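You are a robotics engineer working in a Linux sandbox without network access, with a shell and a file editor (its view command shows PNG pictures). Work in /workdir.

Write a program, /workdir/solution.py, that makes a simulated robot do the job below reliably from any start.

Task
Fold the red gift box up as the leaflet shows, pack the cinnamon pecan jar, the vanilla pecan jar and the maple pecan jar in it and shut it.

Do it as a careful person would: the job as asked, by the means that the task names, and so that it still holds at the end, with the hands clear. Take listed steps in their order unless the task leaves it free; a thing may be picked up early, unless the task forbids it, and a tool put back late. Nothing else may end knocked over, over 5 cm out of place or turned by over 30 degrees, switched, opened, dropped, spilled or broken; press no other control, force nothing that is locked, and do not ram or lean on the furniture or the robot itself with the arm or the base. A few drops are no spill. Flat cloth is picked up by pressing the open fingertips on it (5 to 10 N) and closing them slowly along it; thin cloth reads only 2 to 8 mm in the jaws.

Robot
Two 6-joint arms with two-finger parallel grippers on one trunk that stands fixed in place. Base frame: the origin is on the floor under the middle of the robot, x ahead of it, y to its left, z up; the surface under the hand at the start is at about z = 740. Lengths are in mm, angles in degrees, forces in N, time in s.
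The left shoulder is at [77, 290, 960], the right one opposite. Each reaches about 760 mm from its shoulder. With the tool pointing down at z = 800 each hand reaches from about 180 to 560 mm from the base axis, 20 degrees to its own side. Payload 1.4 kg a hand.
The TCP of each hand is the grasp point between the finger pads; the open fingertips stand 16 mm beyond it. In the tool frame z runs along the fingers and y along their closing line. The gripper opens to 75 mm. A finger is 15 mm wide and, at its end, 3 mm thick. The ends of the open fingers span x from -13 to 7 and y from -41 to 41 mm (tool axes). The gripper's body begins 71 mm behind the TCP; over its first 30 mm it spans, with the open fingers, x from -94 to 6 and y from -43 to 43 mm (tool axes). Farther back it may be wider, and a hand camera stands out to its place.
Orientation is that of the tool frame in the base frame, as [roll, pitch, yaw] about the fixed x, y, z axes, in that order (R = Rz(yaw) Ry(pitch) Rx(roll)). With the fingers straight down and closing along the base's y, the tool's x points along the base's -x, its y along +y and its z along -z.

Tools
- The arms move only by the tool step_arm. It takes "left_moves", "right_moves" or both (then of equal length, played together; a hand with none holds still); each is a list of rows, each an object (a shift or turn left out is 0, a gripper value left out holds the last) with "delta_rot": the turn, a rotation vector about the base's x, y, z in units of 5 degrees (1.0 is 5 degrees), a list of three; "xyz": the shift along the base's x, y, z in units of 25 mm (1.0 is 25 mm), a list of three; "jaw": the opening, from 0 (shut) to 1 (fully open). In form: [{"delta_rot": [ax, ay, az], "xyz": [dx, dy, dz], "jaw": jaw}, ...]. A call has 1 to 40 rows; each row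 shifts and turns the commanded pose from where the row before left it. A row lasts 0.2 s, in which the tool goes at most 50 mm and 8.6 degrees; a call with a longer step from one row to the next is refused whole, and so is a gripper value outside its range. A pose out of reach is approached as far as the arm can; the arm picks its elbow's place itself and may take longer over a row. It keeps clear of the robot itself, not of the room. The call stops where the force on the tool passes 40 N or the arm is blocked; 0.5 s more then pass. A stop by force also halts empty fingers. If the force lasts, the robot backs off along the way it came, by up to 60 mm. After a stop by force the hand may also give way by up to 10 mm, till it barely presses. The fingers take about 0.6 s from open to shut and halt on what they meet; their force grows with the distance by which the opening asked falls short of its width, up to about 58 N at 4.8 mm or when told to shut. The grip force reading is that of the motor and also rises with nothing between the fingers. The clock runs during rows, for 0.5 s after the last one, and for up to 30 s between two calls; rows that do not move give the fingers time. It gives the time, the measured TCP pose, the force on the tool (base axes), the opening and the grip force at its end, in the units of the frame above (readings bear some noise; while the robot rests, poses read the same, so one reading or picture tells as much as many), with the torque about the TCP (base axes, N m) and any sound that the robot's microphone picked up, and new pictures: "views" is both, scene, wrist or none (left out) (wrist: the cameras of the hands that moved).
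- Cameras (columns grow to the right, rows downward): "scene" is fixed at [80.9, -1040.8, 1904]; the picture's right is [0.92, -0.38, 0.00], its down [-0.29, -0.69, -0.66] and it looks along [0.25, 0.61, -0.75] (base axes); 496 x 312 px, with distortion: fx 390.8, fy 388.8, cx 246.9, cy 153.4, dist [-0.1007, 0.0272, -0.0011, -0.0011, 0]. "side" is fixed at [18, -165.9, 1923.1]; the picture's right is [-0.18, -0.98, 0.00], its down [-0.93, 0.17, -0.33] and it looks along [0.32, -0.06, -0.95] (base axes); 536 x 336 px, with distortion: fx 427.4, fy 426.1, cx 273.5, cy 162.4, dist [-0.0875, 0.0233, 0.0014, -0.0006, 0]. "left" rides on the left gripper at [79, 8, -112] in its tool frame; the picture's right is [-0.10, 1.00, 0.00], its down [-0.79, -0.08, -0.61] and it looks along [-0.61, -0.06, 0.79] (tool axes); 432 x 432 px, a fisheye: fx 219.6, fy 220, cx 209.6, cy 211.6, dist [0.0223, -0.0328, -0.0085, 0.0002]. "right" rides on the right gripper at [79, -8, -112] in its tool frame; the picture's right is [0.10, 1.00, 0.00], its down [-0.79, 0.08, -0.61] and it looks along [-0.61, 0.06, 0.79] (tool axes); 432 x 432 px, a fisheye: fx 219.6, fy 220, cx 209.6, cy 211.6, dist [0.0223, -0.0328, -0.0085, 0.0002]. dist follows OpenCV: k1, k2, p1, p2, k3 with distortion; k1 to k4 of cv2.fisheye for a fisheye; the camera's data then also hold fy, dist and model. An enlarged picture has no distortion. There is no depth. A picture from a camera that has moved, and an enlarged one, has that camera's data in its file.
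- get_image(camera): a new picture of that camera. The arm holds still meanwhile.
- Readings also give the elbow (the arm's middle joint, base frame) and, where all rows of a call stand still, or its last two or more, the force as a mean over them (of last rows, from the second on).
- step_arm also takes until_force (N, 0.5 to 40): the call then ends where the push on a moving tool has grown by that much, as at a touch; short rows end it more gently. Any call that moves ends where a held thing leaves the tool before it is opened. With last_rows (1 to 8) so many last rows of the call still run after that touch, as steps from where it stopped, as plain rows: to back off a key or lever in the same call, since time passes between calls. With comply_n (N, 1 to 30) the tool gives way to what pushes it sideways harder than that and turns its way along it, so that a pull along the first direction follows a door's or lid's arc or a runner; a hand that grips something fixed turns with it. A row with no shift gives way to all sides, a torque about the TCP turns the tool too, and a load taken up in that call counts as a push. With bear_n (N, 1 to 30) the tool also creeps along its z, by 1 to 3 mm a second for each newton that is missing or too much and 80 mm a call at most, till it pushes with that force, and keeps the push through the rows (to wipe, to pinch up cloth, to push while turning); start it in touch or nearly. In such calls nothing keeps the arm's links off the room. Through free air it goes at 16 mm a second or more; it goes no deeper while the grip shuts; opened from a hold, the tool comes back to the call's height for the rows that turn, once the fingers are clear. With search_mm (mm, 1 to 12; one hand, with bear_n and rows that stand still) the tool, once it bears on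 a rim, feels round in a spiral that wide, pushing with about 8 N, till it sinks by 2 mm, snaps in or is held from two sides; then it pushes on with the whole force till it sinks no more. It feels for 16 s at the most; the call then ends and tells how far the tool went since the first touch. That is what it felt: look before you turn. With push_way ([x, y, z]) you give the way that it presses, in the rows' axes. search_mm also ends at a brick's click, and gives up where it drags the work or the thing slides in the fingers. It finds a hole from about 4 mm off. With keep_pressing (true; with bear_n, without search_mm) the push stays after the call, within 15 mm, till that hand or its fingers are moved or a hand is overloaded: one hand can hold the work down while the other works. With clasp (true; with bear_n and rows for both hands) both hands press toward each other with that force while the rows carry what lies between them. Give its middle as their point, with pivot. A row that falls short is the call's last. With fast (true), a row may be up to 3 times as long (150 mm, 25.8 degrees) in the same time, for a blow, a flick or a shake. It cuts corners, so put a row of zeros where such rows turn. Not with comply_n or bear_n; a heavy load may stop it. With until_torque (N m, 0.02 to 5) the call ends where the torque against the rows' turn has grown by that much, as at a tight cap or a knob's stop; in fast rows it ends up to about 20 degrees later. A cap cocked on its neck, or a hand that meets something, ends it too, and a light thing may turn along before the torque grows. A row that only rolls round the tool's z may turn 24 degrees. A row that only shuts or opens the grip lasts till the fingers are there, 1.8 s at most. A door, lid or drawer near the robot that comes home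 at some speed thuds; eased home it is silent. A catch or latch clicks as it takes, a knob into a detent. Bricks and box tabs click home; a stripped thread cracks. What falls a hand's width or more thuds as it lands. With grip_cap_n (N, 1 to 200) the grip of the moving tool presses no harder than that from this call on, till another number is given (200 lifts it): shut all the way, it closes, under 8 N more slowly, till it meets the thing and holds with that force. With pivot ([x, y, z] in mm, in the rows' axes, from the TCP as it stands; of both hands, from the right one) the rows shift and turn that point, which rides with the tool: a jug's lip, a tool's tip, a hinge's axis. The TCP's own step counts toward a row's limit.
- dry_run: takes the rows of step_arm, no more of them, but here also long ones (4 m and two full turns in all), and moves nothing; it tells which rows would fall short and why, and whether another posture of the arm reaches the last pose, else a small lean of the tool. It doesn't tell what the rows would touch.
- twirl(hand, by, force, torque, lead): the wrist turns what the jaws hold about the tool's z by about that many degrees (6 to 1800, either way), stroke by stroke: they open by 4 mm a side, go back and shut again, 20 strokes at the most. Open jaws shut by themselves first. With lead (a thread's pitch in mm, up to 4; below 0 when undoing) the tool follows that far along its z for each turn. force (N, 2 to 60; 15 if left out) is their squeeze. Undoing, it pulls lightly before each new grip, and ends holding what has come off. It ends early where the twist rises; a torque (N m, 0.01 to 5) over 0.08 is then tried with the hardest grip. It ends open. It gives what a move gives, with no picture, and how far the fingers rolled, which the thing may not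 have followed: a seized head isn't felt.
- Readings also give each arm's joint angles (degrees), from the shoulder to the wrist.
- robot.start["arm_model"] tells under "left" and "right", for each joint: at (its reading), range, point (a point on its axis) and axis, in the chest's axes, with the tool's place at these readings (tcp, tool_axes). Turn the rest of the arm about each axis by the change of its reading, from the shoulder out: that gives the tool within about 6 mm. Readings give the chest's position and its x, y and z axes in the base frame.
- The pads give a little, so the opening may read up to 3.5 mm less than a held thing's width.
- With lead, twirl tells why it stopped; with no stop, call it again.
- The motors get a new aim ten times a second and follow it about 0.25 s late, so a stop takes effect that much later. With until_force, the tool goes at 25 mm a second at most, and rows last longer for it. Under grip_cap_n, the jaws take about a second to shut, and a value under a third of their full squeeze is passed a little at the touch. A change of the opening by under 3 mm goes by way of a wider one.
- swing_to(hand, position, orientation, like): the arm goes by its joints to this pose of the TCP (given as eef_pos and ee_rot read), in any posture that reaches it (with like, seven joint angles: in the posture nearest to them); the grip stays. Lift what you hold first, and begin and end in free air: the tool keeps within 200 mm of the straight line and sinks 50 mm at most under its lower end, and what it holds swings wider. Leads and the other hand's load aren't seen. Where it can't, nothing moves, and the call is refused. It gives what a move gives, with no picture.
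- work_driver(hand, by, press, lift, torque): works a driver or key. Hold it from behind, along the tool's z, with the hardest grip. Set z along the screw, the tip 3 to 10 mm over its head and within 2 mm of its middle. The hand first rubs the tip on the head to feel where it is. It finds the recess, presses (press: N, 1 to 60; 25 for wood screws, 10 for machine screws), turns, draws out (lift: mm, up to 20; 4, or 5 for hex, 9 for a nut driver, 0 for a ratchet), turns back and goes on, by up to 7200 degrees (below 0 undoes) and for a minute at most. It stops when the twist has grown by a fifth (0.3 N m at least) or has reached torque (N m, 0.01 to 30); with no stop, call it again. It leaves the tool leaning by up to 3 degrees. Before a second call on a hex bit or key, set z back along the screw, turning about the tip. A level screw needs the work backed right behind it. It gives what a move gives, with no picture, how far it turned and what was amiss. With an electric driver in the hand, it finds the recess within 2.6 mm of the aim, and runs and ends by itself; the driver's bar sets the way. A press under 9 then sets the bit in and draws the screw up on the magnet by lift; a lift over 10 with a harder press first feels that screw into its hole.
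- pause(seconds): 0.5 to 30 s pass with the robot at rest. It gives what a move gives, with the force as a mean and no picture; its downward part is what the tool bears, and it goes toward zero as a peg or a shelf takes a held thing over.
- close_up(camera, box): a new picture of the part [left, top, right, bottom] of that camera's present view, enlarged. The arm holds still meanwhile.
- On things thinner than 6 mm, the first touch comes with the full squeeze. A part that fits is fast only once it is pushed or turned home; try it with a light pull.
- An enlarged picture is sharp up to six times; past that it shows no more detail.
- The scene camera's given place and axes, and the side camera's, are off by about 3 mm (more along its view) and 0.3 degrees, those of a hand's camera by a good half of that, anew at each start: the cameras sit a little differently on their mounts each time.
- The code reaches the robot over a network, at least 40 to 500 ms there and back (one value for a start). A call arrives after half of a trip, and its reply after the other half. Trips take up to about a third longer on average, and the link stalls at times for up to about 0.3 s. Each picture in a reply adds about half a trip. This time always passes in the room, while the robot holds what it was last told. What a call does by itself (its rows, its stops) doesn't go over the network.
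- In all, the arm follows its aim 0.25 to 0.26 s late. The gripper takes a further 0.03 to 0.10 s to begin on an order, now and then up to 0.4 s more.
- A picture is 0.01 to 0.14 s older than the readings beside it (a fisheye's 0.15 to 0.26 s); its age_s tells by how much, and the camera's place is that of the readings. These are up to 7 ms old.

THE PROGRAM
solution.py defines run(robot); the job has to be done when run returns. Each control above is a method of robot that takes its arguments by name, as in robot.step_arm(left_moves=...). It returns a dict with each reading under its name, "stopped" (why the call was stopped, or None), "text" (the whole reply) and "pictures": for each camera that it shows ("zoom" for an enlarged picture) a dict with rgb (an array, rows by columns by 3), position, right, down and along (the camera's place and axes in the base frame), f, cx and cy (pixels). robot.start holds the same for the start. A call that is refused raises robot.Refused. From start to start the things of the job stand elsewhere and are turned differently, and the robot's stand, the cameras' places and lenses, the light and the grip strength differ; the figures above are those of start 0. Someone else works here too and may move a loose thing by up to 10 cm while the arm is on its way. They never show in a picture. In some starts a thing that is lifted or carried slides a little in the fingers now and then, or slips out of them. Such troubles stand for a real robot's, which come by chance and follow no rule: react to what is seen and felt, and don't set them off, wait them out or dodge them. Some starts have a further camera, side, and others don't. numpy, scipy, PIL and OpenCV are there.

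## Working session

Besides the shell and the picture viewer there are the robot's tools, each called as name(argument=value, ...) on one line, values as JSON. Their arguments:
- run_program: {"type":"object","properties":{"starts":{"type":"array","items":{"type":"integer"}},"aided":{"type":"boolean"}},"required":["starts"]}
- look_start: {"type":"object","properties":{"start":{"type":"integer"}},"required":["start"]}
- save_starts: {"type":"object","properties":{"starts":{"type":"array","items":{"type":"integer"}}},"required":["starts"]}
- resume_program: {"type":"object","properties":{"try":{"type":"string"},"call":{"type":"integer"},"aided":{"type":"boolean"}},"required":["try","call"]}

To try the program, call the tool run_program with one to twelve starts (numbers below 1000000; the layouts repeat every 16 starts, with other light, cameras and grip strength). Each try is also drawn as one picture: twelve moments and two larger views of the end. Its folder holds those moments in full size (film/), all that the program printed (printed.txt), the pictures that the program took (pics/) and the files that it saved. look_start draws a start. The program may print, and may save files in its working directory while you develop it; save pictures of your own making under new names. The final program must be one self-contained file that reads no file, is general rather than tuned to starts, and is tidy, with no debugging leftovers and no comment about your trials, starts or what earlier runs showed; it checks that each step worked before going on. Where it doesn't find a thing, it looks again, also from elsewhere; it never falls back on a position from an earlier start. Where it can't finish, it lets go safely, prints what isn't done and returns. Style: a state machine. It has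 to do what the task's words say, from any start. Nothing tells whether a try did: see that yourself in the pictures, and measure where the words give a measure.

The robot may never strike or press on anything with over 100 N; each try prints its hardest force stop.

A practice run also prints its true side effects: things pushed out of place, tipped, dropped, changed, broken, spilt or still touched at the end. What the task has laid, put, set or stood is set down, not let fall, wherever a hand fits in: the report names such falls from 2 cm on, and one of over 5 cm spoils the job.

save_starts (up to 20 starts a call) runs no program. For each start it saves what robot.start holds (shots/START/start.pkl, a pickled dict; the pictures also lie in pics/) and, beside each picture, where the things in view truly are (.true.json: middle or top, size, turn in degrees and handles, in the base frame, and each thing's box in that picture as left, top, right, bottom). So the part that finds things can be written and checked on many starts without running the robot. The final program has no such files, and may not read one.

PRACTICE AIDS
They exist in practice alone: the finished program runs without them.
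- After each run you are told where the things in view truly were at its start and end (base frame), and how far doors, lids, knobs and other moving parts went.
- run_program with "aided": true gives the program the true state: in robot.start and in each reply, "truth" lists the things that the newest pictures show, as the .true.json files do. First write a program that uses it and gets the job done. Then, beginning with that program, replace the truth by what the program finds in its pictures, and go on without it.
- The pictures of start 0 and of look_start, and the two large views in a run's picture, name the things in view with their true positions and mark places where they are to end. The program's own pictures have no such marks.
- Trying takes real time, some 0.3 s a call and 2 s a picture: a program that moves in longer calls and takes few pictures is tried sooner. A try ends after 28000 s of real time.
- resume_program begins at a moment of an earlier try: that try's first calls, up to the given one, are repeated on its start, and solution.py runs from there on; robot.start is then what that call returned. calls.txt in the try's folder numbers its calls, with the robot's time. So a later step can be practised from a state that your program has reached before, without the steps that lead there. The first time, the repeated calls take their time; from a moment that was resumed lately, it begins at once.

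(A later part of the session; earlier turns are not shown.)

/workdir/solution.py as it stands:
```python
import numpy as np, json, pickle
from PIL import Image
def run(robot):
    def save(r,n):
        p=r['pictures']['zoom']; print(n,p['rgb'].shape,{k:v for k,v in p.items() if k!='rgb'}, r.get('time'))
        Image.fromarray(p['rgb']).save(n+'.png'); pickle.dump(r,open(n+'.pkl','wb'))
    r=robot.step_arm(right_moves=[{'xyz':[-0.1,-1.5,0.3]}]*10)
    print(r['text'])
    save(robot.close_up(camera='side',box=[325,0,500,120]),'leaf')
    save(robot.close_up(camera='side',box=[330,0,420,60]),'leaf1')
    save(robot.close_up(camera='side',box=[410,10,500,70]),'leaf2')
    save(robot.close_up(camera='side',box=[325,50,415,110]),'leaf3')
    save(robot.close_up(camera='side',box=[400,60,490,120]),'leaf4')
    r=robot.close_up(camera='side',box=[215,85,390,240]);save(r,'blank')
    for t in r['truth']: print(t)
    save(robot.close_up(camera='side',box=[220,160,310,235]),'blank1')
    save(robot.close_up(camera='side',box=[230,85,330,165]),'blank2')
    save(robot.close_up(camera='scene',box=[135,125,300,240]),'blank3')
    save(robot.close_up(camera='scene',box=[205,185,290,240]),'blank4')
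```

View /workdir/tmp/a.png

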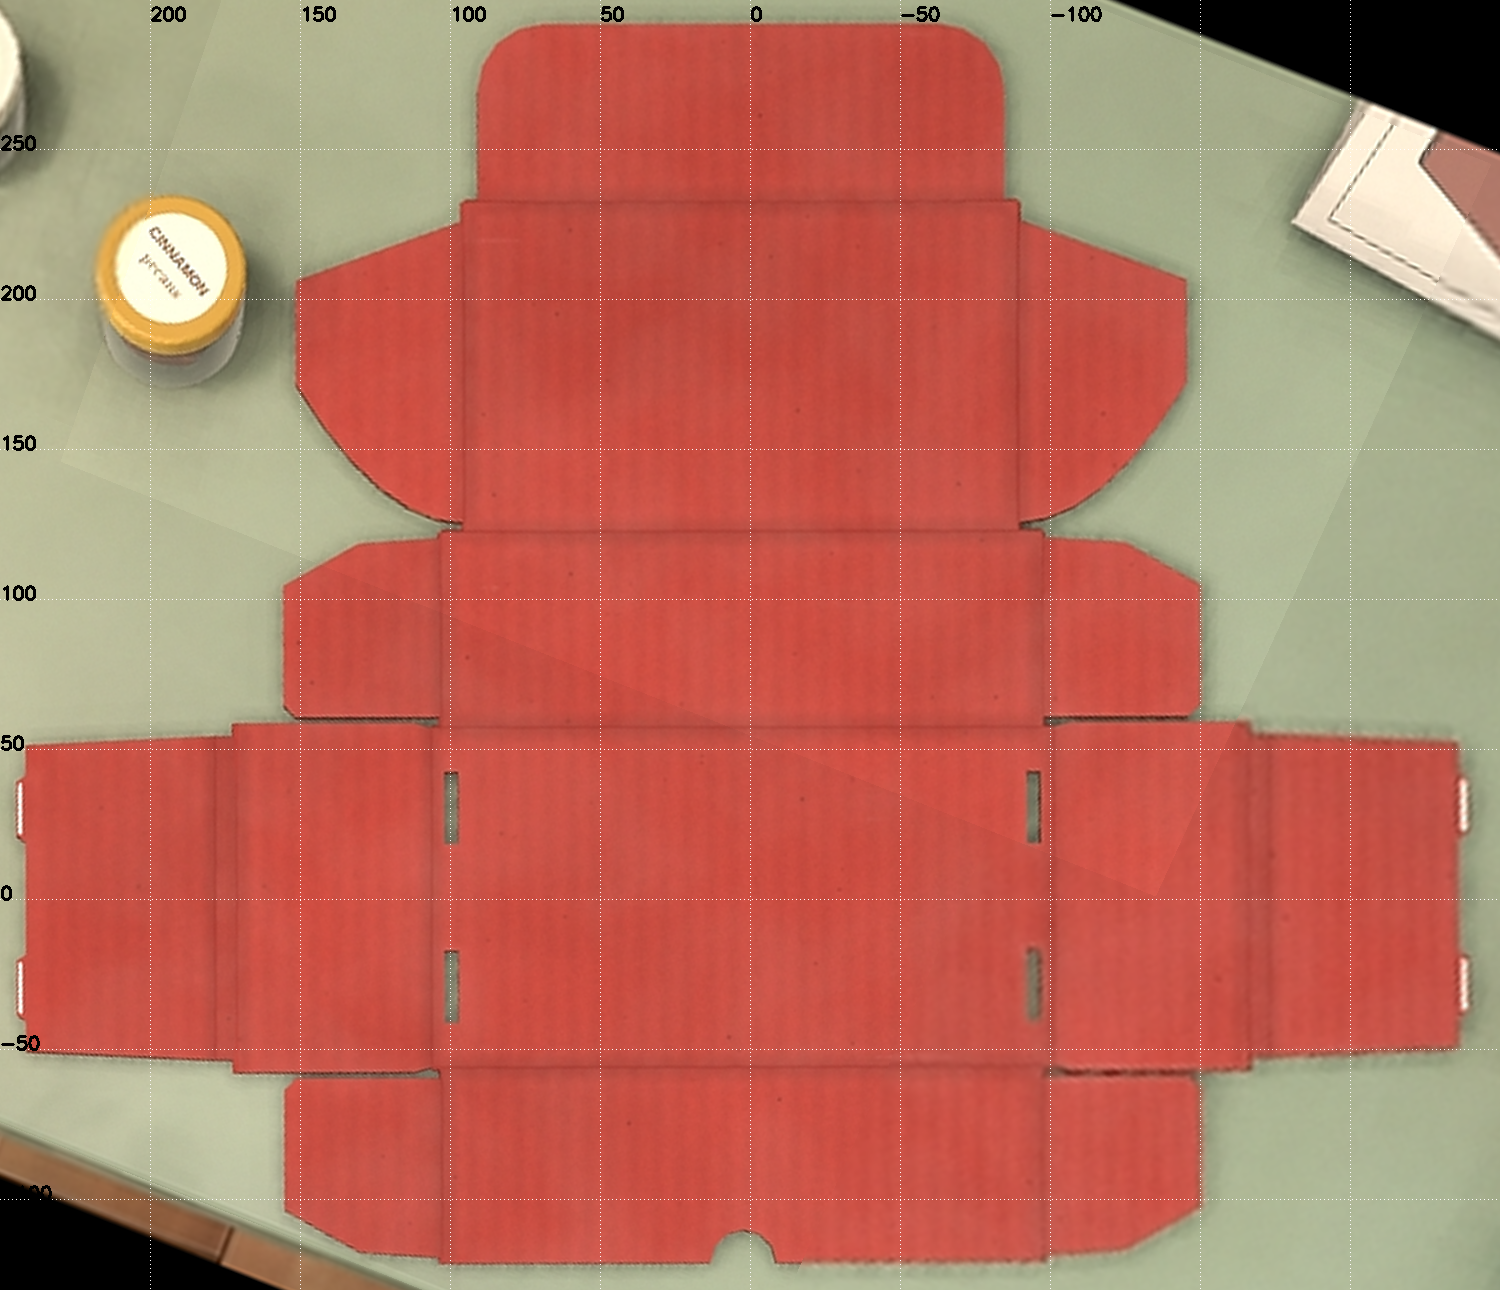

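```bash
cd /workdir; mkdir -p dev; cat > dev/base.py <<'EOF'
import numpy as np, cv2, pickle, time
from scipy.spatial.transform import Rotation as Rot
from scipy.optimize import least_squares

HANDS = ('left', 'right')
DOWN = np.diag([-1.0, 1.0, -1.0])
def rv(v): return Rot.from_rotvec(np.radians(np.asarray(v, float))).as_matrix()
def rx(a): return rv([a, 0, 0])
def ry(a): return rv([0, a, 0])
def rz(a): return rv([0, 0, a])
def logr(R): return np.degrees(Rot.from_matrix(R).as_rotvec())
def unit(v): v = np.asarray(v, float); return v / np.linalg.norm(v)
def V(*a): return np.array(a, float)
def read_pose(r, h):
    return np.array(r[h + '_eef_pos'], float), Rot.from_euler('xyz', r[h + '_ee_rot'], degrees=True).as_matrix()

class Cam:
    def __init__(s, p):
        s.rgb = p.get('rgb'); s.pos = np.array(p['position'], float)
        R = np.array([p['right'], p['down'], p['along']], float).T
        u, _, vt = np.linalg.svd(R); s.R = u @ vt
        s.f = V(p['f'], p.get('fy', p['f'])); s.c = V(p['cx'], p['cy'])
        s.model = p.get('model'); s.dist = np.array(p.get('dist', np.zeros(5)), float)
    def pix(s, d):
        if s.model == 'fisheye':
            r = np.hypot(d[..., 0], d[..., 1]) + 1e-9; t = np.minimum(np.arctan2(r, d[..., 2]), 1.35); k = s.dist; t2 = t * t
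            td = t * (1 + t2 * (k[0] + t2 * (k[1] + t2 * (k[2] + t2 * k[3]))))
            return d[..., :2] * (td / r)[..., None] * s.f + s.c
        z = np.maximum(d[..., 2], 1e-3); x = d[..., 0] / z; y = d[..., 1] / z
        if s.model:
            k1, k2, p1, p2, k3 = s.dist; r2 = np.minimum(x * x + y * y, 2.5); g = 1 + r2 * (k1 + r2 * (k2 + r2 * k3))
            x, y = x * g + 2 * p1 * x * y + p2 * (r2 + 2 * x * x), y * g + p1 * (r2 + 2 * y * y) + 2 * p2 * x * y
        return np.stack([x, y], -1) * s.f + s.c
    def project(s, P): return s.pix((np.asarray(P, float) - s.pos) @ s.R)
    def dirs(s, uv):
        uv = np.asarray(uv, float); n = (uv - s.c) / s.f
        if s.model == 'fisheye':
            td = np.linalg.norm(n, axis=-1) + 1e-9; t = td.copy(); k = s.dist
            for _ in range(12):
                t2 = np.minimum(t * t, 1.8); t = td / (1 + t2 * (k[0] + t2 * (k[1] + t2 * (k[2] + t2 * k[3]))))
            return np.concatenate([n * (np.sin(t) / td)[..., None], np.cos(t)[..., None]], -1)
        d = np.concatenate([n, np.ones(n.shape[:-1] + (1,))], -1)
        if s.model:
            for _ in range(10): d[..., :2] += (uv - s.pix(d)) / s.f
        return d / np.linalg.norm(d, axis=-1, keepdims=True)
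    def rays(s, uv): return s.dirs(uv) @ s.R.T
    def on_plane(s, uv, z):
        d = s.rays(uv); return s.pos + d * ((z - s.pos[2]) / d[..., 2])[..., None]

def axrot(a, deg):
    t = np.radians(deg); K = np.array([[0, -a[2], a[1]], [a[2], 0, -a[0]], [-a[1], a[0], 0]])
    return np.eye(3) + np.sin(t) * K + (1 - np.cos(t)) * K @ K
class Arm:
    J = [0, 1, 3, 4, 5, 6]
    def __init__(s, m, chest=(0, 0, 960)):
        s.at = np.array(m['at'])[s.J]; s.range = np.array(m['range'])[s.J]
        s.point = np.array(m['point'])[s.J] + chest; s.axis = np.array([unit(m['axis'][j]) for j in s.J])
        s.tcp = np.array(m['tcp']) + chest; u, _, vt = np.linalg.svd(np.array(m['tool_axes']).T); s.R0 = u @ vt
    def fk(s, q):
        R = np.eye(3); t = np.zeros(3); P = []; A = []
        for i in range(6):
            P.append(R @ s.point[i] + t); A.append(R @ s.axis[i])
            Q = axrot(s.axis[i], q[i] - s.at[i]); t = t + R @ (s.point[i] - Q @ s.point[i]); R = R @ Q
        return R @ s.tcp + t, R @ s.R0, np.array(P), np.array(A)
    def ik(s, p, R, q=None):
        q = (s.at if q is None else q).copy()
        for _ in range(60):
            p0, R0, P, A = s.fk(q); e = np.r_[p - p0, 200 * np.radians(logr(R @ R0.T))]
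            if np.linalg.norm(e) < 0.05: break
            Jm = np.vstack([np.cross(A, p0 - P).T, 200 * A.T])
            dq = np.degrees(np.linalg.solve(Jm.T @ Jm + 30 * np.eye(6), Jm.T @ e)); dq *= min(1, 20 / max(np.abs(dq).max(), 1e-9))
            q = np.clip(q + dq, s.range[:, 0], s.range[:, 1])
        return q, np.linalg.norm(e)
EOF
cat > dev/exp.py <<'EOF'
np.set_printoptions(precision=1, suppress=True, linewidth=200)
class Bot:
    def __init__(s, robot):
        s.robot = robot; s.r = robot.start; s.n = 0
        if 'left_eef_pos' not in s.r: s.r = robot.pause(seconds=0.5)
        s.cmd = {h: read_pose(s.r, h) for h in HANDS}
    def pose(s, h): return read_pose(s.r, h)
    def go(s, goals, step=30, turn=7, jaw=None, hold=0, frm='read', **kw):
        n = 1; st = {h: (s.pose(h) if frm == 'read' else s.cmd[h]) for h in goals}
        for h, (p, R) in goals.items():
            n = max(n, int(np.ceil(np.linalg.norm(p - st[h][0]) / step)), int(np.ceil(np.linalg.norm(logr(R @ st[h][1].T)) / turn)))
        a = {}
        for h, (p, R) in goals.items():
            row = {'xyz': ((p - st[h][0]) / n / 25).tolist(), 'delta_rot': (logr(R @ st[h][1].T) / n / 5).tolist()}
            if jaw is not None: row['jaw'] = jaw
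            a[h + '_moves'] = [row] * n + [{}] * hold; s.cmd[h] = (p, R)
        s.r = s.robot.step_arm(**a, **kw); return s.r
    def show(s, tag='', hs=HANDS):
        for h in hs:
            p, R = s.pose(h)
            print(tag, h[0], 't', s.r['time'], 'p', p, 'dp', p - s.cmd[h][0], 'dR', logr(R @ s.cmd[h][1].T), 'F', s.r[h + '_force'], 'o', s.r[h + '_opening'], s.r['stopped'] or '')
    def zoom(s, cam, P, half, name):
        c = s.cams[cam]; u = c.project(P); w = half * c.f[0] / np.linalg.norm(P - c.pos)
        r = s.robot.close_up(camera=cam, box=[int(u[0] - w * 1.6), int(u[1] - w), int(u[0] + w * 1.6), int(u[1] + w)])
        pickle.dump((r, s.r), open(name + '.pkl', 'wb')); cv2.imwrite(name + '.png', r['pictures']['zoom']['rgb'][..., ::-1]); return r
EOF
cat > dev/e1.py <<'EOF'
def run(robot):
    b = Bot(robot); b.cams = {k: Cam(v) for k, v in robot.start['pictures'].items()}
    C = b.cams['scene']; P = V(400, -330, 1000)
    d = unit(P - C.pos)
    # profile: tool y along the view
    z = unit(V(0, 0, -1) + d * d[2]); y = d; R = np.c_[np.cross(y, z), y, z]
    b.go({'right': (P, R)}); b.show('a', ['right'])
    b.zoom('scene', P + R @ V(-20, 0, -90), 130, 'g1'); b.zoom('scene', P + R @ V(-20, 0, -25), 50, 'g2')
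    x = -d; R2 = np.c_[x, np.cross(z, x), z]
    b.go({'right': (P, R2)}); b.show('b', ['right'])
    b.zoom('scene', P + R2 @ V(0, 0, -90), 130, 'g3'); b.zoom('scene', P + R2 @ V(0, 0, -25), 50, 'g4')
    b.r = robot.step_arm(right_moves=[{'jaw': 0}], views='wrist'); b.show('c', ['right']); pickle.dump(b.r, open('shut.pkl', 'wb'))
    b.zoom('scene', P + R2 @ V(0, 0, -90), 130, 'g5'); b.zoom('scene', P + R2 @ V(0, 0, -25), 50, 'g6')
    # how does the command carry over between calls?
    b.go({'right': (V(350, -200, 850), DOWN)}); b.show('d', ['right'])
    for i in range(3):
        b.r = robot.step_arm(right_moves=[{'xyz': [0, 0, 0]}]); b.show('zero', ['right'])
    for i in range(10):
        b.r = robot.step_arm(right_moves=[{'xyz': [0, 0, 0.04]}]); b.show('up1', ['right'])
    for i in range(10):
        b.r = robot.step_arm(right_moves=[{'xyz': [0, 0, -0.04]}]); b.show('dn1', ['right'])
    for i in range(6):
        b.r = robot.step_arm(right_moves=[{'xyz': [0, 0.08, 0]}]); b.show('y2', ['right'])
    for i in range(6):
        b.r = robot.step_arm(right_moves=[{'xyz': [0, -0.08, 0]}]); b.show('y-2', ['right'])
    print(b.r['text'])
EOF
cat dev/base.py dev/exp.py dev/e1.py > solution.py
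```

```text
(no output)
```

run_program(starts=[2])

```text
start 2: the program ran to its end; ended at 37 s after 45 calls; force stops 0; side effects: none; picture: runs/003_start2/film.png
truly, at the start (base frame, mm): red gift box middle [456.0, -58.0, 741.0], turned -68.0 degrees; cinnamon pecan jar middle [566.0, 189.0, 761.0], turned -119.0 degrees; red gift box inside top [459.0, -57.0, 743.0], turned -68.0 degrees; vanilla pecan jar middle [601.0, 280.0, 761.0], turned 19.0 degrees; maple pecan jar middle [438.0, -367.0, 761.0], turned -153.0 degrees; red gift box front wall middle [373.0, -91.0, 741.0], turned to 0.0 degrees (shut 90.0, open 0.0); red gift box right front ear middle [420.0, -207.0, 741.0], turned to -0.0 degrees (shut 90.0, open 0.0); red gift box left front ear middle [328.0, 26.0, 741.0], turned to -0.0 degrees (shut 90.0, open 0.0); large flame ring middle [405.0, 330.0, 749.0], turned -81.0 degrees; red gift box right outer wall middle [506.0, -185.0, 741.0], turned to -0.0 degrees (shut 90.0, open 0.0); red gift box left outer wall middle [406.0, 68.0, 741.0], turned to -0.0 degrees (shut 90.0, open 0.0); red gift box right wall top middle [519.0, -218.0, 741.0], turned to 0.0 degrees (shut 90.0, open 0.0); red gift box left wall top middle [392.0, 102.0, 741.0], turned to 0.0 degrees (shut 90.0, open 0.0); red gift box back wall middle [539.0, -26.0, 741.0], turned to -0.0 degrees (shut 90.0, open 0.0); red gift box right inner wall middle [532.0, -251.0, 741.0], turned to 0.0 degrees (shut 90.0, open 0.0); red gift box left inner wall middle [380.0, 134.0, 741.0], turned to 0.0 degrees (shut 90.0, open 0.0)
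truly, at the end (base frame, mm): red gift box middle [456.0, -58.0, 741.0], turned -68.0 degrees; cinnamon pecan jar middle [566.0, 189.0, 761.0], turned -119.0 degrees; red gift box inside top [459.0, -57.0, 743.0], turned -68.0 degrees; vanilla pecan jar middle [601.0, 280.0, 761.0], turned 19.0 degrees; maple pecan jar middle [438.0, -367.0, 761.0], turned -153.0 degrees; red gift box right front ear middle [420.0, -207.0, 741.0], turned to -0.0 degrees (shut 90.0, open 0.0); red gift box front wall middle [373.0, -91.0, 741.0], turned to 0.0 degrees (shut 90.0, open 0.0); red gift box right outer wall middle [506.0, -185.0, 741.0], turned to -0.0 degrees (shut 90.0, open 0.0); red gift box right wall top middle [519.0, -218.0, 741.0], turned to 0.0 degrees (shut 90.0, open 0.0); red gift box right inner wall middle [532.0, -251.0, 741.0], turned to 0.0 degrees (shut 90.0, open 0.0); red gift box left front ear middle [328.0, 26.0, 741.0], turned to -0.0 degrees (shut 90.0, open 0.0); red gift box right back ear middle [583.0, -142.0, 741.0], turned to 0.0 degrees (shut 90.0, open 0.0); ramekin middle [545.0, -370.0, 763.0], turned -86.0 degrees; large flame ring middle [405.0, 330.0, 749.0], turned -81.0 degrees; red gift box back wall middle [539.0, -26.0, 741.0], turned to -0.0 degrees (shut 90.0, open 0.0); red gift box left outer wall middle [406.0, 68.0, 741.0], turned to -0.0 degrees (shut 90.0, open 0.0)
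truly, parts that move: red gift box front wall turns from 90 (shut) to 0 (open) degrees: 0 at the start, 0 to 0 on the way, 0 at the end; red gift box right front ear turns from 90 (shut) to 0 (open) degrees: -0 at the start, -0 to -0 on the way, -0 at the end; red gift box left front ear turns from 90 (shut) to 0 (open) degrees: -0 at the start, -0 to -0 on the way, -0 at the end; red gift box right outer wall turns from 90 (shut) to 0 (open) degrees: -0 at the start, -0 to -0 on the way, -0 at the end; red gift box left outer wall turns from 90 (shut) to 0 (open) degrees: -0 at the start, -0 to -0 on the way, -0 at the end; red gift box right wall top turns from 90 (shut) to 0 (open) degrees: 0 at the start, 0 to 0 on the way, 0 at the end; red gift box left wall top turns from 90 (shut) to 0 (open) degrees: 0 at the start, 0 to 0 on the way, 0 at the end; red gift box back wall turns from 90 (shut) to 0 (open) degrees: -0 at the start, -0 to -0 on the way, -0 at the end
1 r t 23.3 p [ 344.1 -204.   858.4] dp [-5.9 -4.   8.4] dR [-1.3  1.   0.4] F [-0.6, 0.0, 1.4] o 0.2 
dn1 r t 24.2 p [ 344.1 -204.1  856.8] dp [-5.9 -4.1  6.8] dR [-1.3  1.   0.4] F [0.5, 0.0, 0.5] o 0.2 
dn1 r t 25.1 p [ 343.  -203.8  855.5] dp [-7.  -3.8  5.5] dR [-1.3  1.   0.4] F [-1.2, -1.1, 1.9] o 0.2 
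dn1 r t 25.9 p [ 343.4 -203.7  854.8] dp [-6.6 -3.7  4.8] dR [-1.3  1.   0.4] F [-0.6, 0.0, 1.1] o 0.2 
dn1 r t 26.8 p [ 343.5 -204.2  853.7] dp [-6.5 -4.2  3.7] dR [-1.3  1.   0.4] F [-0.6, -0.5, 1.9] o 0.2 
y2 r t 27.7 p [ 343.4 -202.3  853. ] dp [-6.6 -2.3  3. ] dR [-1.4  1.1  0.6] F [-2.0, -1.7, 0.3] o 0.2 
y2 r t 28.6 p [ 344.  -200.4  853.2] dp [-6.  -0.4  3.2] dR [-1.3  1.   0.8] F [-0.5, -1.0, -0.1] o 0.2 
y2 r t 29.4 p [ 344.  -198.8  853. ] dp [-6.   1.2  3. ] dR [-1.3  0.9  0.8] F [-1.9, -1.2, 0.5] o 0.2 
y2 r t 30.3 p [ 345.  -196.4  853.6] dp [-5.   3.6  3.6] dR [-1.3  0.8  0.8] F [-2.8, -2.1, 0.4] o 0.2 
y2 r t 31.2 p [ 345.  -194.4  853.7] dp [-5.   5.6  3.7] dR [-1.3  0.8  0.8] F [-2.3, -0.7, 0.2] o 0.2 
y2 r t 32.0 p [ 344.5 -192.2  853. ] dp [-5.5  7.8  3. ] dR [-1.3  0.8  0.8] F [-1.9, -1.5, 0.3] o 0.2 
y-2 r t 32.9 p [ 344.8 -193.4  853.3] dp [-5.2  6.6  3.3] dR [-1.3  0.8  0.6] F [-0.5, 0.3, -0.3] o 0.2 
y-2 r t 33.8 p [ 344.8 -195.1  853.1] dp [-5.2  4.9  3.1] dR [-1.3  0.9  0.4] F [1.5, 1.6, 0.3] o 0.2 
y-2 r t 34.6 p [ 343.9 -196.5  852.3] dp [-6.1  3.5  2.3] dR [-1.4  1.1  0.4] F [3.0, 1.1, 0.3] o 0.2 
y-2 r t 35.5 p [ 344.1 -199.1  851.7] dp [-5.9  0.9  1.7] dR [-1.4  1.2  0.3] F [2.1, 0.8, -0.3] o 0.2 
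y-2 r t 36.3 p [ 343.3 -201.3  851.7] dp [-6.7 -1.3  1.7] dR [-1.4  1.3  0.3] F [1.0, 0.4, -1.3] o 0.2 
y-2 r t 37.2 p [ 343.1 -202.9  851.1] dp [-6.9 -2.9  1.1] dR [-1.4  1.3  0.3] F [2.5, 1.2, -0.2] o 0.2 
time: 37.2
left_eef_pos: [333.1, 518.6, 952.4]
left_ee_rot: [179.4, 0.2, -179.7]
left_force: [-0.3, -0.2, -0.3]
left_moment: [-0.03, -0.01, -0.01]
left_opening: 75.1
left_gripper_force: 0.0
left_joint angles: [-34.4, 24.8, 0.0, 80.5, 74.2, 90.4, -34.1]
left_elbow: [166.7, 375.0, 1198.4]
right_eef_pos: [343.1, -202.9, 851.1]
right_ee_rot: [-178.6, -1.3, -179.7]
right_force: [2.5, 1.2, -0.2]
right_moment: [0.0, 0.03, 0.0]
right_opening: 0.2
right_gripper_force: 40.7
right_joint angles: [17.0, 22.8, 0.0, 107.5, 51.2, 91.0, 16.8]
right_elbow: [178.3, -265.8, 1203.2]
right joints allow a turn about the tool's z of: [100.0, -140.0]
chest position: [0.1, -0.3, 960.0]
chest axes: [[1.0, 0.0, 0.0], [0.0, 1.0, 0.0], [0.0, 0.0, 1.0]]
```

```bash
cd /workdir; cat > dev/mont.py <<'EOF'
import sys,glob,cv2,numpy as np
# usage: mont.py cols scale files...
cols=int(sys.argv[1]); sc=float(sys.argv[2]); fs=sys.argv[3:]
ims=[cv2.imread(f) for f in fs]
H=max(i.shape[0] for i in ims);W=max(i.shape[1] for i in ims)
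out=np.zeros((H*((len(ims)+cols-1)//cols),W*cols,3),np.uint8)
for k,(i,f) in enumerate(zip(ims,fs)):
    cv2.putText(i,f.split('/')[-1][:-4],(3,16),0,0.55,(0,255,255),2)
    out[H*(k//cols):H*(k//cols)+i.shape[0],W*(k%cols):W*(k%cols)+i.shape[1]]=i
cv2.imwrite('/workdir/tmp/a.png',cv2.resize(out,None,fx=sc,fy=sc,interpolation=cv2.INTER_AREA if sc<1 else cv2.INTER_CUBIC))
EOF
d=$(ls -d runs/* | tail -1); head -42 $d/printed.txt; python3 dev/mont.py 2 1.4 $d/g?.png
```

```text
a r t 1.6 p [ 361.7 -214.1  971.2] dp [-38.3 115.9 -28.8] dR [19.3 -5.6 11.7] F [0.2, -0.1, 0.3] o 75.1 
b r t 3.0 p [ 362.2 -216.6  970.4] dp [-37.8 113.4 -29.6] dR [  3.5 -41.5 -68.3] F [0.8, 0.0, 0.7] o 75.1 
c r t 4.7 p [ 363.3 -215.8  969.9] dp [-36.7 114.2 -30.1] dR [  3.6 -41.6 -68.2] F [0.8, 0.5, 0.2] o 0.2 
d r t 6.9 p [ 343.5 -204.2  852.8] dp [-6.5 -4.2  2.8] dR [-1.4  1.1  0.3] F [2.3, 1.0, -0.2] o 0.2 
zero r t 7.8 p [ 343.6 -204.4  852.6] dp [-6.4 -4.4  2.6] dR [-1.4  1.1  0.3] F [1.5, 1.1, -0.1] o 0.2 
zero r t 8.7 p [ 343.6 -204.4  852.5] dp [-6.4 -4.4  2.5] dR [-1.4  1.1  0.3] F [0.8, 0.8, -0.7] o 0.2 
zero r t 9.5 p [ 343.6 -204.4  852.5] dp [-6.4 -4.4  2.5] dR [-1.4  1.1  0.3] F [1.4, 0.3, 0.0] o 0.2 
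up1 r t 10.4 p [ 343.7 -204.1  852.9] dp [-6.3 -4.1  2.9] dR [-1.4  1.1  0.3] F [-1.0, 0.3, -0.3] o 0.2 
up1 r t 11.2 p [ 344.5 -203.9  853.9] dp [-5.5 -3.9  3.9] dR [-1.4  1.   0.4] F [-0.9, -0.1, -0.5] o 0.2 
up1 r t 12.1 p [ 343.8 -203.8  854.7] dp [-6.2 -3.8  4.7] dR [-1.4  1.1  0.3] F [0.7, -0.1, 0.3] o 0.2 
up1 r t 13.0 p [ 343.8 -203.8  854.8] dp [-6.2 -3.8  4.8] dR [-1.4  1.1  0.3] F [2.2, 0.3, -0.7] o 0.2 
up1 r t 13.8 p [ 343.6 -203.7  855.6] dp [-6.4 -3.7  5.6] dR [-1.4  1.1  0.4] F [0.6, -0.2, -1.3] o 0.2 
up1 r t 14.7 p [ 344.1 -203.6  857.3] dp [-5.9 -3.6  7.3] dR [-1.4  1.1  0.4] F [-0.9, 1.0, -1.2] o 0.2 
up1 r t 15.6 p [ 344.3 -204.1  857.8] dp [-5.7 -4.1  7.8] dR [-1.4  1.1  0.4] F [0.5, -0.7, -2.1] o 0.2 
up1 r t 16.4 p [ 343.9 -203.7  859.3] dp [-6.1 -3.7  9.3] dR [-1.3  1.   0.4] F [1.7, -0.2, -1.0] o 0.2 
up1 r t 17.3 p [ 343.5 -203.7  860. ] dp [-6.5 -3.7 10. ] dR [-1.4  1.   0.4] F [1.0, -0.2, -0.7] o 0.2 
up1 r t 18.2 p [ 344.2 -203.4  861. ] dp [-5.8 -3.4 11. ] dR [-1.3  1.   0.4] F [0.2, -0.1, -1.1] o 0.2 
dn1 r t 19.0 p [ 344.  -203.4  860.8] dp [-6.  -3.4 10.8] dR [-1.3  1.   0.5] F [2.0, 0.3, 0.0] o 0.2 
dn1 r t 19.9 p [ 344.3 -203.9  860.4] dp [-5.7 -3.9 10.4] dR [-1.3  1.   0.4] F [1.6, 0.5, 1.5] o 0.2 
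dn1 r t 20.8 p [ 343.  -204.   859.7] dp [-7.  -4.   9.7] dR [-1.4  1.1  0.4] F [1.4, 0.0, 0.1] o 0.2 
dn1 r t 21.6 p [ 343.3 -203.8  859.4] dp [-6.7 -3.8  9.4] dR [-1.4  1.   0.4] F [-0.5, 0.7, 1.7] o 0.2 
dn1 r t 22.5 p [ 344.1 -203.5  858.4] dp [-5.9 -3.5  8.4] dR [-1.3  1.   0.4] F [-0.4, -0.1, 0.9] o 0.2 
dn1 r t 23.3 p [ 344.1 -204.   858.4] dp [-5.9 -4.   8.4] dR [-1.3  1.   0.4] F [-0.6, 0.0, 1.4] o 0.2 
dn1 r t 24.2 p [ 344.1 -204.1  856.8] dp [-5.9 -4.1  6.8] dR [-1.3  1.   0.4] F [0.5, 0.0, 0.5] o 0.2 
dn1 r t 25.1 p [ 343.  -203.8  855.5] dp [-7.  -3.8  5.5] dR [-1.3  1.   0.4] F [-1.2, -1.1, 1.9] o 0.2 
dn1 r t 25.9 p [ 343.4 -203.7  854.8] dp [-6.6 -3.7  4.8] dR [-1.3  1.   0.4] F [-0.6, 0.0, 1.1] o 0.2 
dn1 r t 26.8 p [ 343.5 -204.2  853.7] dp [-6.5 -4.2  3.7] dR [-1.3  1.   0.4] F [-0.6, -0.5, 1.9] o 0.2 
y2 r t 27.7 p [ 343.4 -202.3  853. ] dp [-6.6 -2.3  3. ] dR [-1.4  1.1  0.6] F [-2.0, -1.7, 0.3] o 0.2 
y2 r t 28.6 p [ 344.  -200.4  853.2] dp [-6.  -0.4  3.2] dR [-1.3  1.   0.8] F [-0.5, -1.0, -0.1] o 0.2 
y2 r t 29.4 p [ 344.  -198.8  853. ] dp [-6.   1.2  3. ] dR [-1.3  0.9  0.8] F [-1.9, -1.2, 0.5] o 0.2 
y2 r t 30.3 p [ 345.  -196.4  853.6] dp [-5.   3.6  3.6] dR [-1.3  0.8  0.8] F [-2.8, -2.1, 0.4] o 0.2 
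y2 r t 31.2 p [ 345.  -194.4  853.7] dp [-5.   5.6  3.7] dR [-1.3  0.8  0.8] F [-2.3, -0.7, 0.2] o 0.2 
y2 r t 32.0 p [ 344.5 -192.2  853. ] dp [-5.5  7.8  3. ] dR [-1.3  0.8  0.8] F [-1.9, -1.5, 0.3] o 0.2 
y-2 r t 32.9 p [ 344.8 -193.4  853.3] dp [-5.2  6.6  3.3] dR [-1.3  0.8  0.6] F [-0.5, 0.3, -0.3] o 0.2 
y-2 r t 33.8 p [ 344.8 -195.1  853.1] dp [-5.2  4.9  3.1] dR [-1.3  0.9  0.4] F [1.5, 1.6, 0.3] o 0.2 
y-2 r t 34.6 p [ 343.9 -196.5  852.3] dp [-6.1  3.5  2.3] dR [-1.4  1.1  0.4] F [3.0, 1.1, 0.3] o 0.2 
y-2 r t 35.5 p [ 344.1 -199.1  851.7] dp [-5.9  0.9  1.7] dR [-1.4  1.2  0.3] F [2.1, 0.8, -0.3] o 0.2 
y-2 r t 36.3 p [ 343.3 -201.3  851.7] dp [-6.7 -1.3  1.7] dR [-1.4  1.3  0.3] F [1.0, 0.4, -1.3] o 0.2 
y-2 r t 37.2 p [ 343.1 -202.9  851.1] dp [-6.9 -2.9  1.1] dR [-1.4  1.3  0.3] F [2.5, 1.2, -0.2] o 0.2 
time: 37.2
left_eef_pos: [333.1, 518.6, 952.4]
left_ee_rot: [179.4, 0.2, -179.7]
```

View /workdir/tmp/a.png

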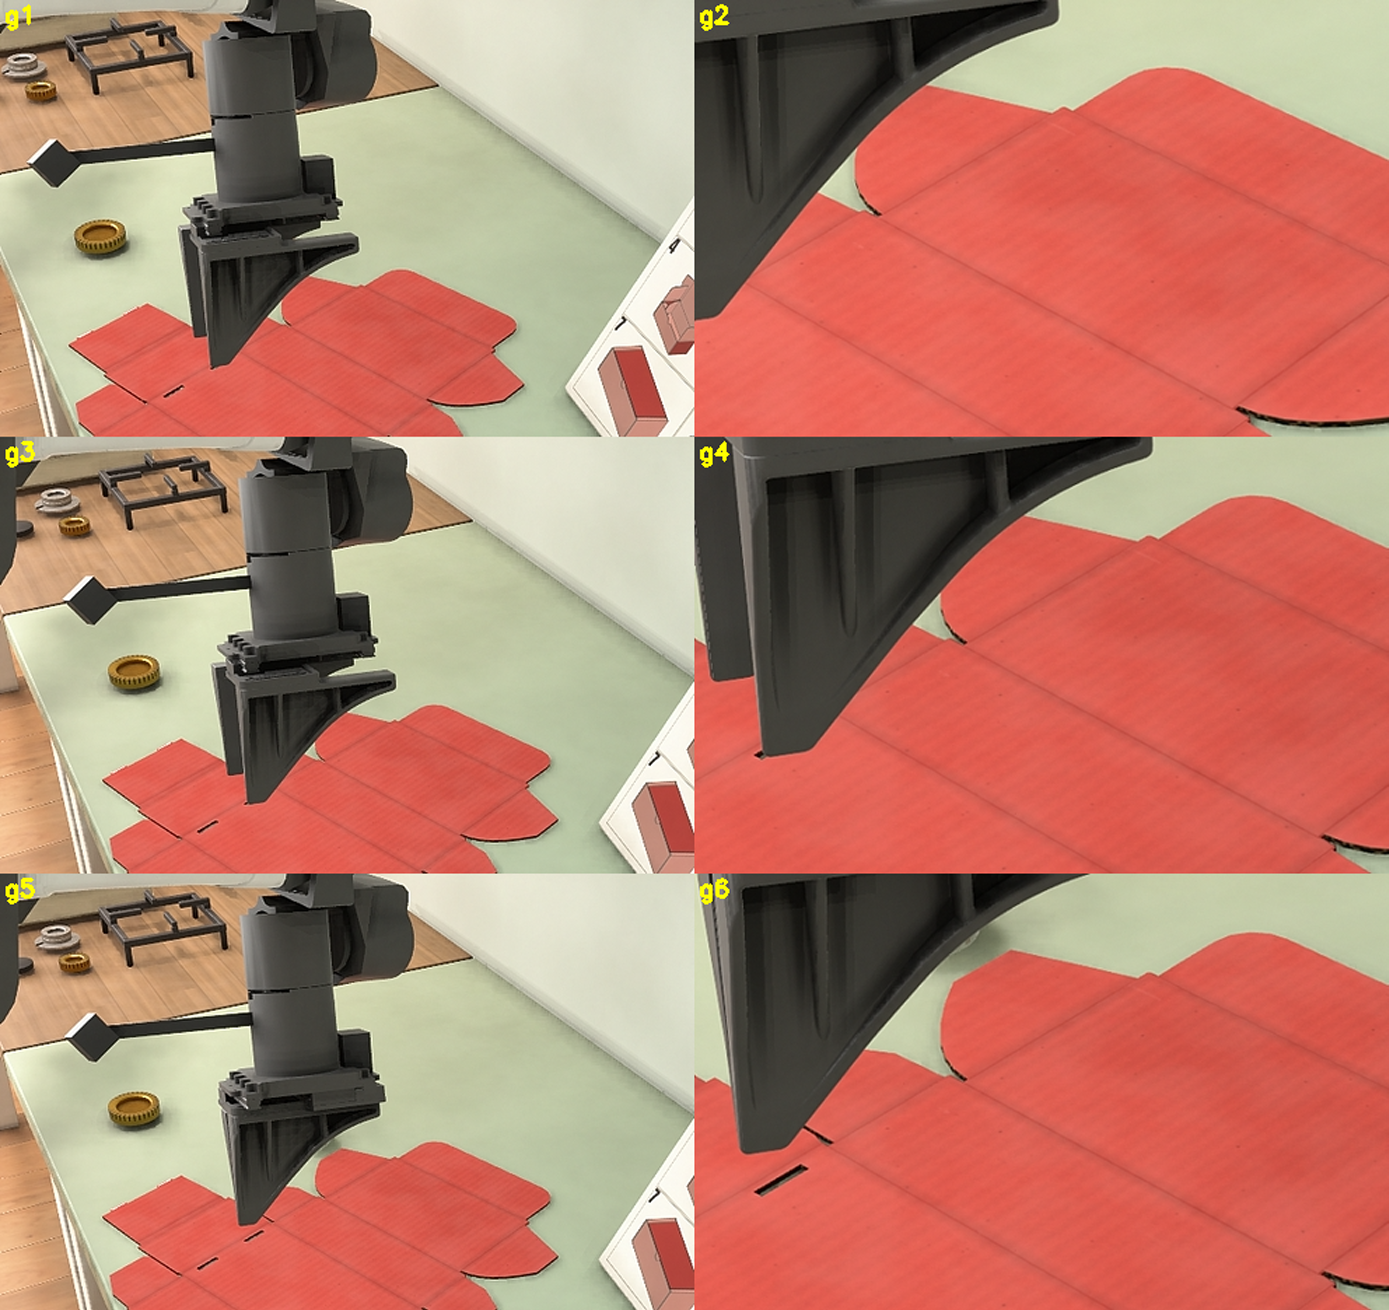

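```bash
cd /workdir; python3 - <<'EOF'
s=open('dev/exp.py').read()
s=s.replace("class Bot:","""LOG = open('log.txt', 'w')
def print(*a): LOG.write(' '.join(str(x) for x in a) + '\\n'); LOG.flush()
class Bot:""").replace("frm='read', **kw","frm='cmd', **kw")
open('dev/exp.py','w').write(s)
EOF
cat > dev/e2.py <<'EOF'
def run(robot):
    b = Bot(robot); b.cams = {k: Cam(v) for k, v in robot.start['pictures'].items()}
    arm = Arm(robot.start['arm_model']['right'])
    C = b.cams['scene']; P = V(440, -200, 850)
    d = unit(P - C.pos)
    for k, name in enumerate('yx'):
        best = None
        for sg in (1, -1):
          for a in range(-90, 91, 15):
            z = axrot(d, a) @ unit(V(0, 0, -1) + d * d[2])
            R = np.c_[np.cross(sg * d, z), sg * d, z] if name == 'y' else np.c_[sg * d, np.cross(z, sg * d), z]
            q, e = arm.ik(P, R)
            c = abs(a) + np.linalg.norm(logr(R @ DOWN.T)) * .1
            if e < 1 and (best is None or c < best[0]): best = c, R, q
        R = best[1]; print(best)
        b.go({'right': (P, R)}); b.show('a', ['right'])
        b.zoom('scene', P + R @ V(-20, 0, -110), 150, 'g%d1' % k); b.zoom('scene', P + R @ V(-20, 0, -35), 60, 'g%d2' % k)
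    b.r = robot.step_arm(right_moves=[{'jaw': 0}], views='wrist'); b.show('c', ['right']); pickle.dump(b.r, open('shut.pkl', 'wb'))
    b.zoom('scene', P + R @ V(0, 0, -110), 150, 'g21'); b.zoom('scene', P + R @ V(0, 0, -35), 60, 'g22')
    b.go({'right': (P, DOWN)}, jaw=1)
    rng = np.random.default_rng(0); out = []
    while len(out) < 40:
        P = V(rng.uniform(380, 560), rng.uniform(-200, 60), rng.uniform(800, 900))
        R = rx(rng.uniform(-40, 40)) @ ry(rng.uniform(-40, 30)) @ rz(rng.uniform(-70, 130)) @ DOWN
        p0, R0 = b.cmd['right']; w = logr(R @ R0.T); q = np.array(b.r['right_joint angles'])[Arm.J]; ok = True
        for t in np.linspace(0, 1, 10):
            q, e = arm.ik(p0 + t * (P - p0), rv(w * t) @ R0, q)
            ok &= e < 1 and (q > arm.range[:, 0] + 4).all() and (q < arm.range[:, 1] - 4).all() and q[2] > 25
        if not ok: continue
        out.append((b.go({'right': (P, R)}, views='wrist', hold=1), P, R)); b.show('k', ['right'])
    pickle.dump((robot.start, out), open('cal.pkl', 'wb'))
EOF
cat dev/base.py dev/exp.py dev/e2.py > solution.py
```

```text
(no output)
```

run_program(starts=[2], aided=true)

```text
start 2: the simulator could not run this start; take another
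```

```bash
cd /workdir; d=$(ls -d runs/* | tail -1); tail -12 $d/log.txt; python3 dev/mont.py 2 1.4 $d/g??.png
```

```text
k r t 55.2 p [ 472.9 -178.3  899.7] dp [-1.3 -1.4  1.5] dR [ 0.   0.3 -0.1] F [3.2, 1.7, 0.1] o 75.0 
k r t 58.6 p [ 411.2 -101.   808.3] dp [-0.7 -1.9  2. ] dR [-0.2 -0.3  0.2] F [0.2, 0.0, 1.5] o 75.0 
k r t 61.1 p [ 394.2 -183.8  889.4] dp [ 1.  -2.1  2.5] dR [-0.4 -0.5  0.1] F [-3.2, -1.0, 0.0] o 75.0 
k r t 65.9 p [ 500.5 -116.2  874.3] dp [-0.8  1.1  3.2] dR [ 0.5  0.2 -0.4] F [-2.3, -1.5, 0.2] o 75.0 
k r t 68.2 p [397.6 -51.  821.3] dp [ 0.9 -1.5  1.6] dR [-0.2  0.5 -0.2] F [0.8, 0.8, -0.3] o 75.0 
k r t 73.2 p [498.7  40.9 810.9] dp [0.8 3.3 4.4] dR [ 0.4 -0.6  0.5] F [-3.4, -1.5, 0.7] o 75.0 
k r t 76.6 p [447.4 -88.3 857.7] dp [2.2 3.2 3.6] dR [ 0.2 -0.1  0.5] F [-3.9, -3.6, -0.2] o 75.0 
k r t 81.8 p [533.3 -87.1 901.5] dp [1.4 2.6 3.5] dR [-0.2 -0.3 -0.3] F [-5.5, -0.9, -1.1] o 75.0 
k r t 83.6 p [544.5 -73.7 889.9] dp [0.  2.5 3.5] dR [0.3 0.2 0.8] F [1.0, 1.0, 0.3] o 75.0 
k r t 86.7 p [ 492.9 -167.8  837.3] dp [10.2  7.8 -1.8] dR [ 1.7 -2.2  0.5] F [-3.7, -3.2, -1.3] o 75.0 
k r t 90.7 p [457.6 -45.5 816.3] dp [1.3 2.1 4. ] dR [-0.1 -0.2 -0. ] F [-4.4, -1.3, -0.2] o 75.0 
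k r t 92.2 p [546.7 -44.1 810.3] dp [5.3 4.2 6.3] dR [ 0.6 -1.1  0.5] F [-2.1, -1.5, 0.8] o 75.0 
```

View /workdir/tmp/a.png

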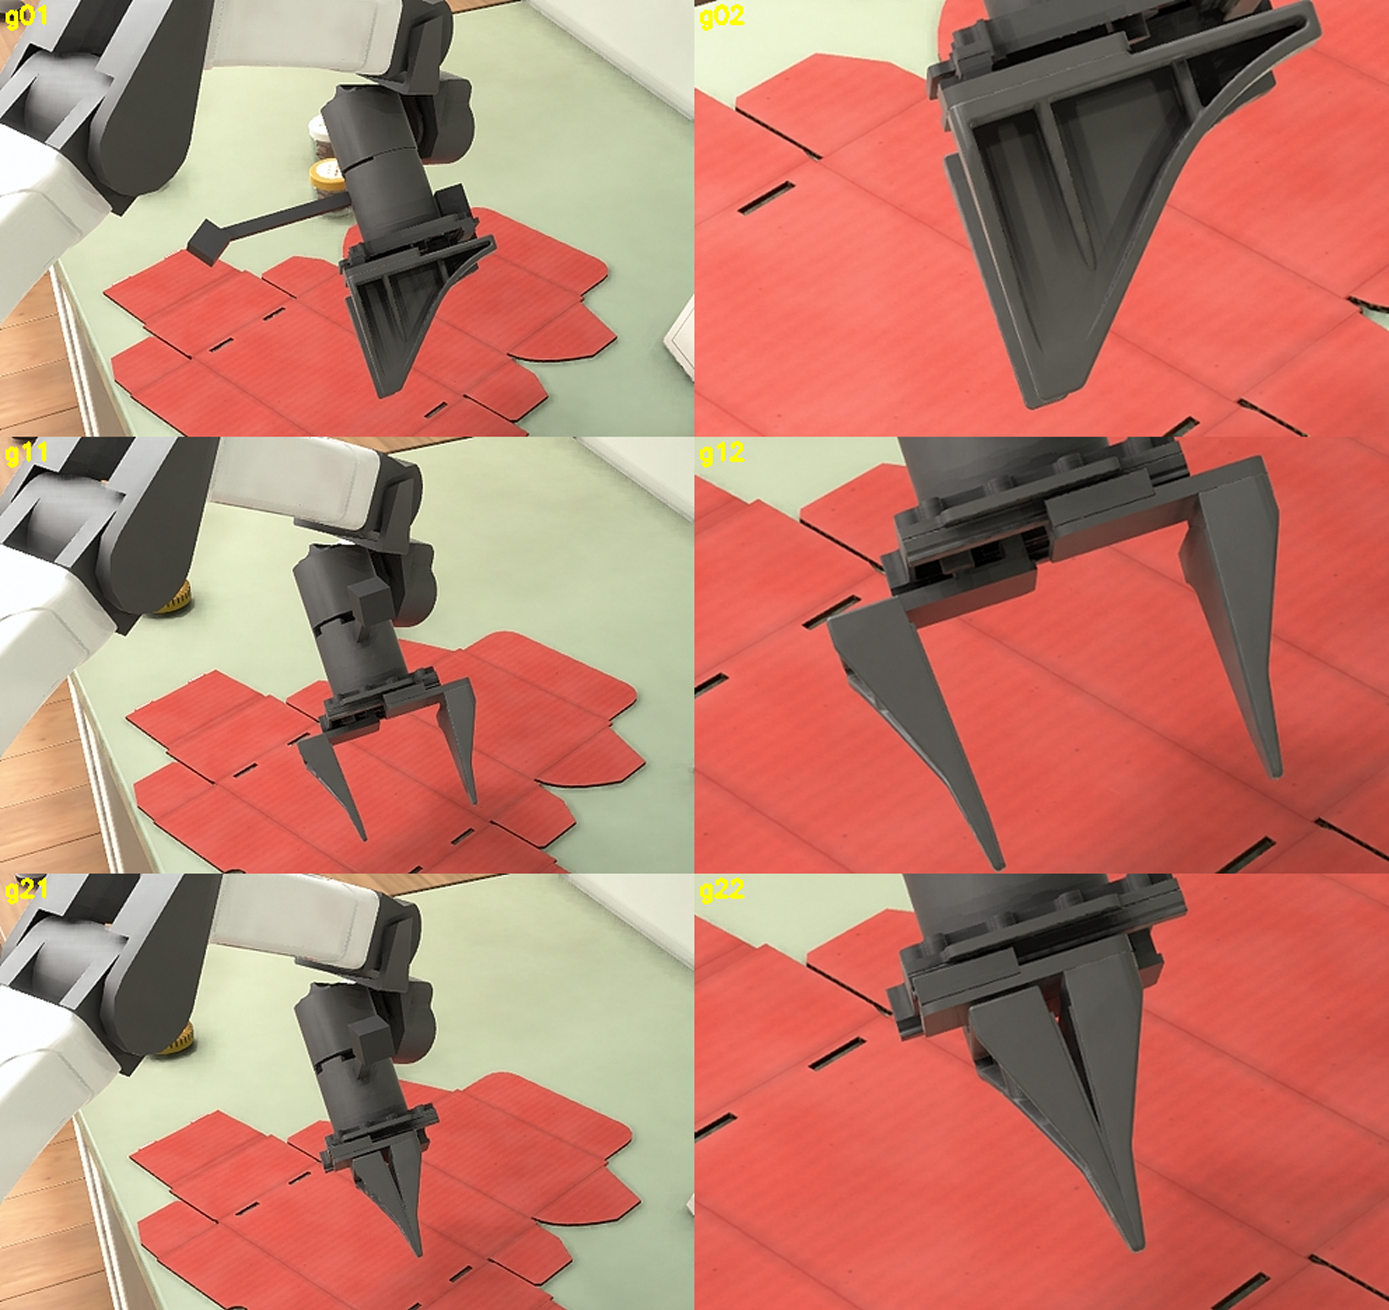

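```bash
cd /workdir
d=$(ls -d runs/* | tail -1); ls $d; grep -c '^k' $d/log.txt; tail -3 $d/calls.txt | cut -c1-300; ls $d/pics | tail -4; cat $(ls $d/pics/*right.json | tail -1); ls -la --time-style=full-iso $d/pics | awk '{print $7,$9}' | grep png | sed -n '1p;6p;12p;$p'
timeout 60 python3 - <<EOF
exec(open('dev/base.py').read())
import json,glob
st=pickle.load(open('shots/2/start.pkl','rb'))
arm=Arm(st['arm_model']['right']); c0=Cam(st['pictures']['right']); p,R=read_pose(st,'right')
Rc=R.T@c0.R; pc=R.T@(c0.pos-p); print(pc,Rc)
c=Cam(json.load(open(sorted(glob.glob('$d/pics/*right.json'))[-1])))
R=c.R@Rc.T; p=c.pos-R@pc
print(p,arm.ik(p,R))
print(arm.ik(p-V(5.3,4.2,6.3),rv([-.6,1.1,-.5])@R))
EOF
```

```text
g01.pkl
g01.png
g02.pkl
g02.png
g11.pkl
g11.png
g12.pkl
g12.png
g21.pkl
g21.png
g22.pkl
g22.png
log.txt
pics
printed.txt
shut.pkl
solution.py
24
045_right.json
045_right.png
047_right.json
047_right.png
{"position": [560.4, -152.9, 894.0], "right": [-0.9793, -0.1866, -0.0784], "down": [-0.1709, 0.5547, 0.8143], "along": [-0.1085, 0.8108, -0.5751], "f": 219.6, "cx": 209.6, "cy": 211.6, "fy": 220.0, "dist": [0.0223, -0.0328, -0.0085, 0.0002], "model": "fisheye", "age_s": 0.189}00:00:00.000000000 000_left.png
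00:00:00.000000000 003_zoom.png
00:00:00.000000000 013_right.png
00:00:00.000000000 047_right.png
[  78.94778431   -8.32174269 -112.25389058] [[ 9.88393004e-02 -7.86465439e-01 -6.09674426e-01]
 [ 9.95103326e-01  7.83642602e-02  6.02363044e-02]
 [ 4.02913748e-04 -6.12642763e-01  7.90359844e-01]]
[546.01754526 -44.96910748 810.05354423] (array([ 27.29535549,  75.94362613,  20.83589261,  74.00853827,
        74.99631474, -67.28119023]), np.float64(0.03750901785005435))
(array([ 27.17326173,  73.55620893,  26.98653678,  71.40228201,
        75.08278053, -66.89942259]), np.float64(0.02505323528151493))tail: cannot open 'runs/004_start2/calls.txt' for reading: No such file or directory
```

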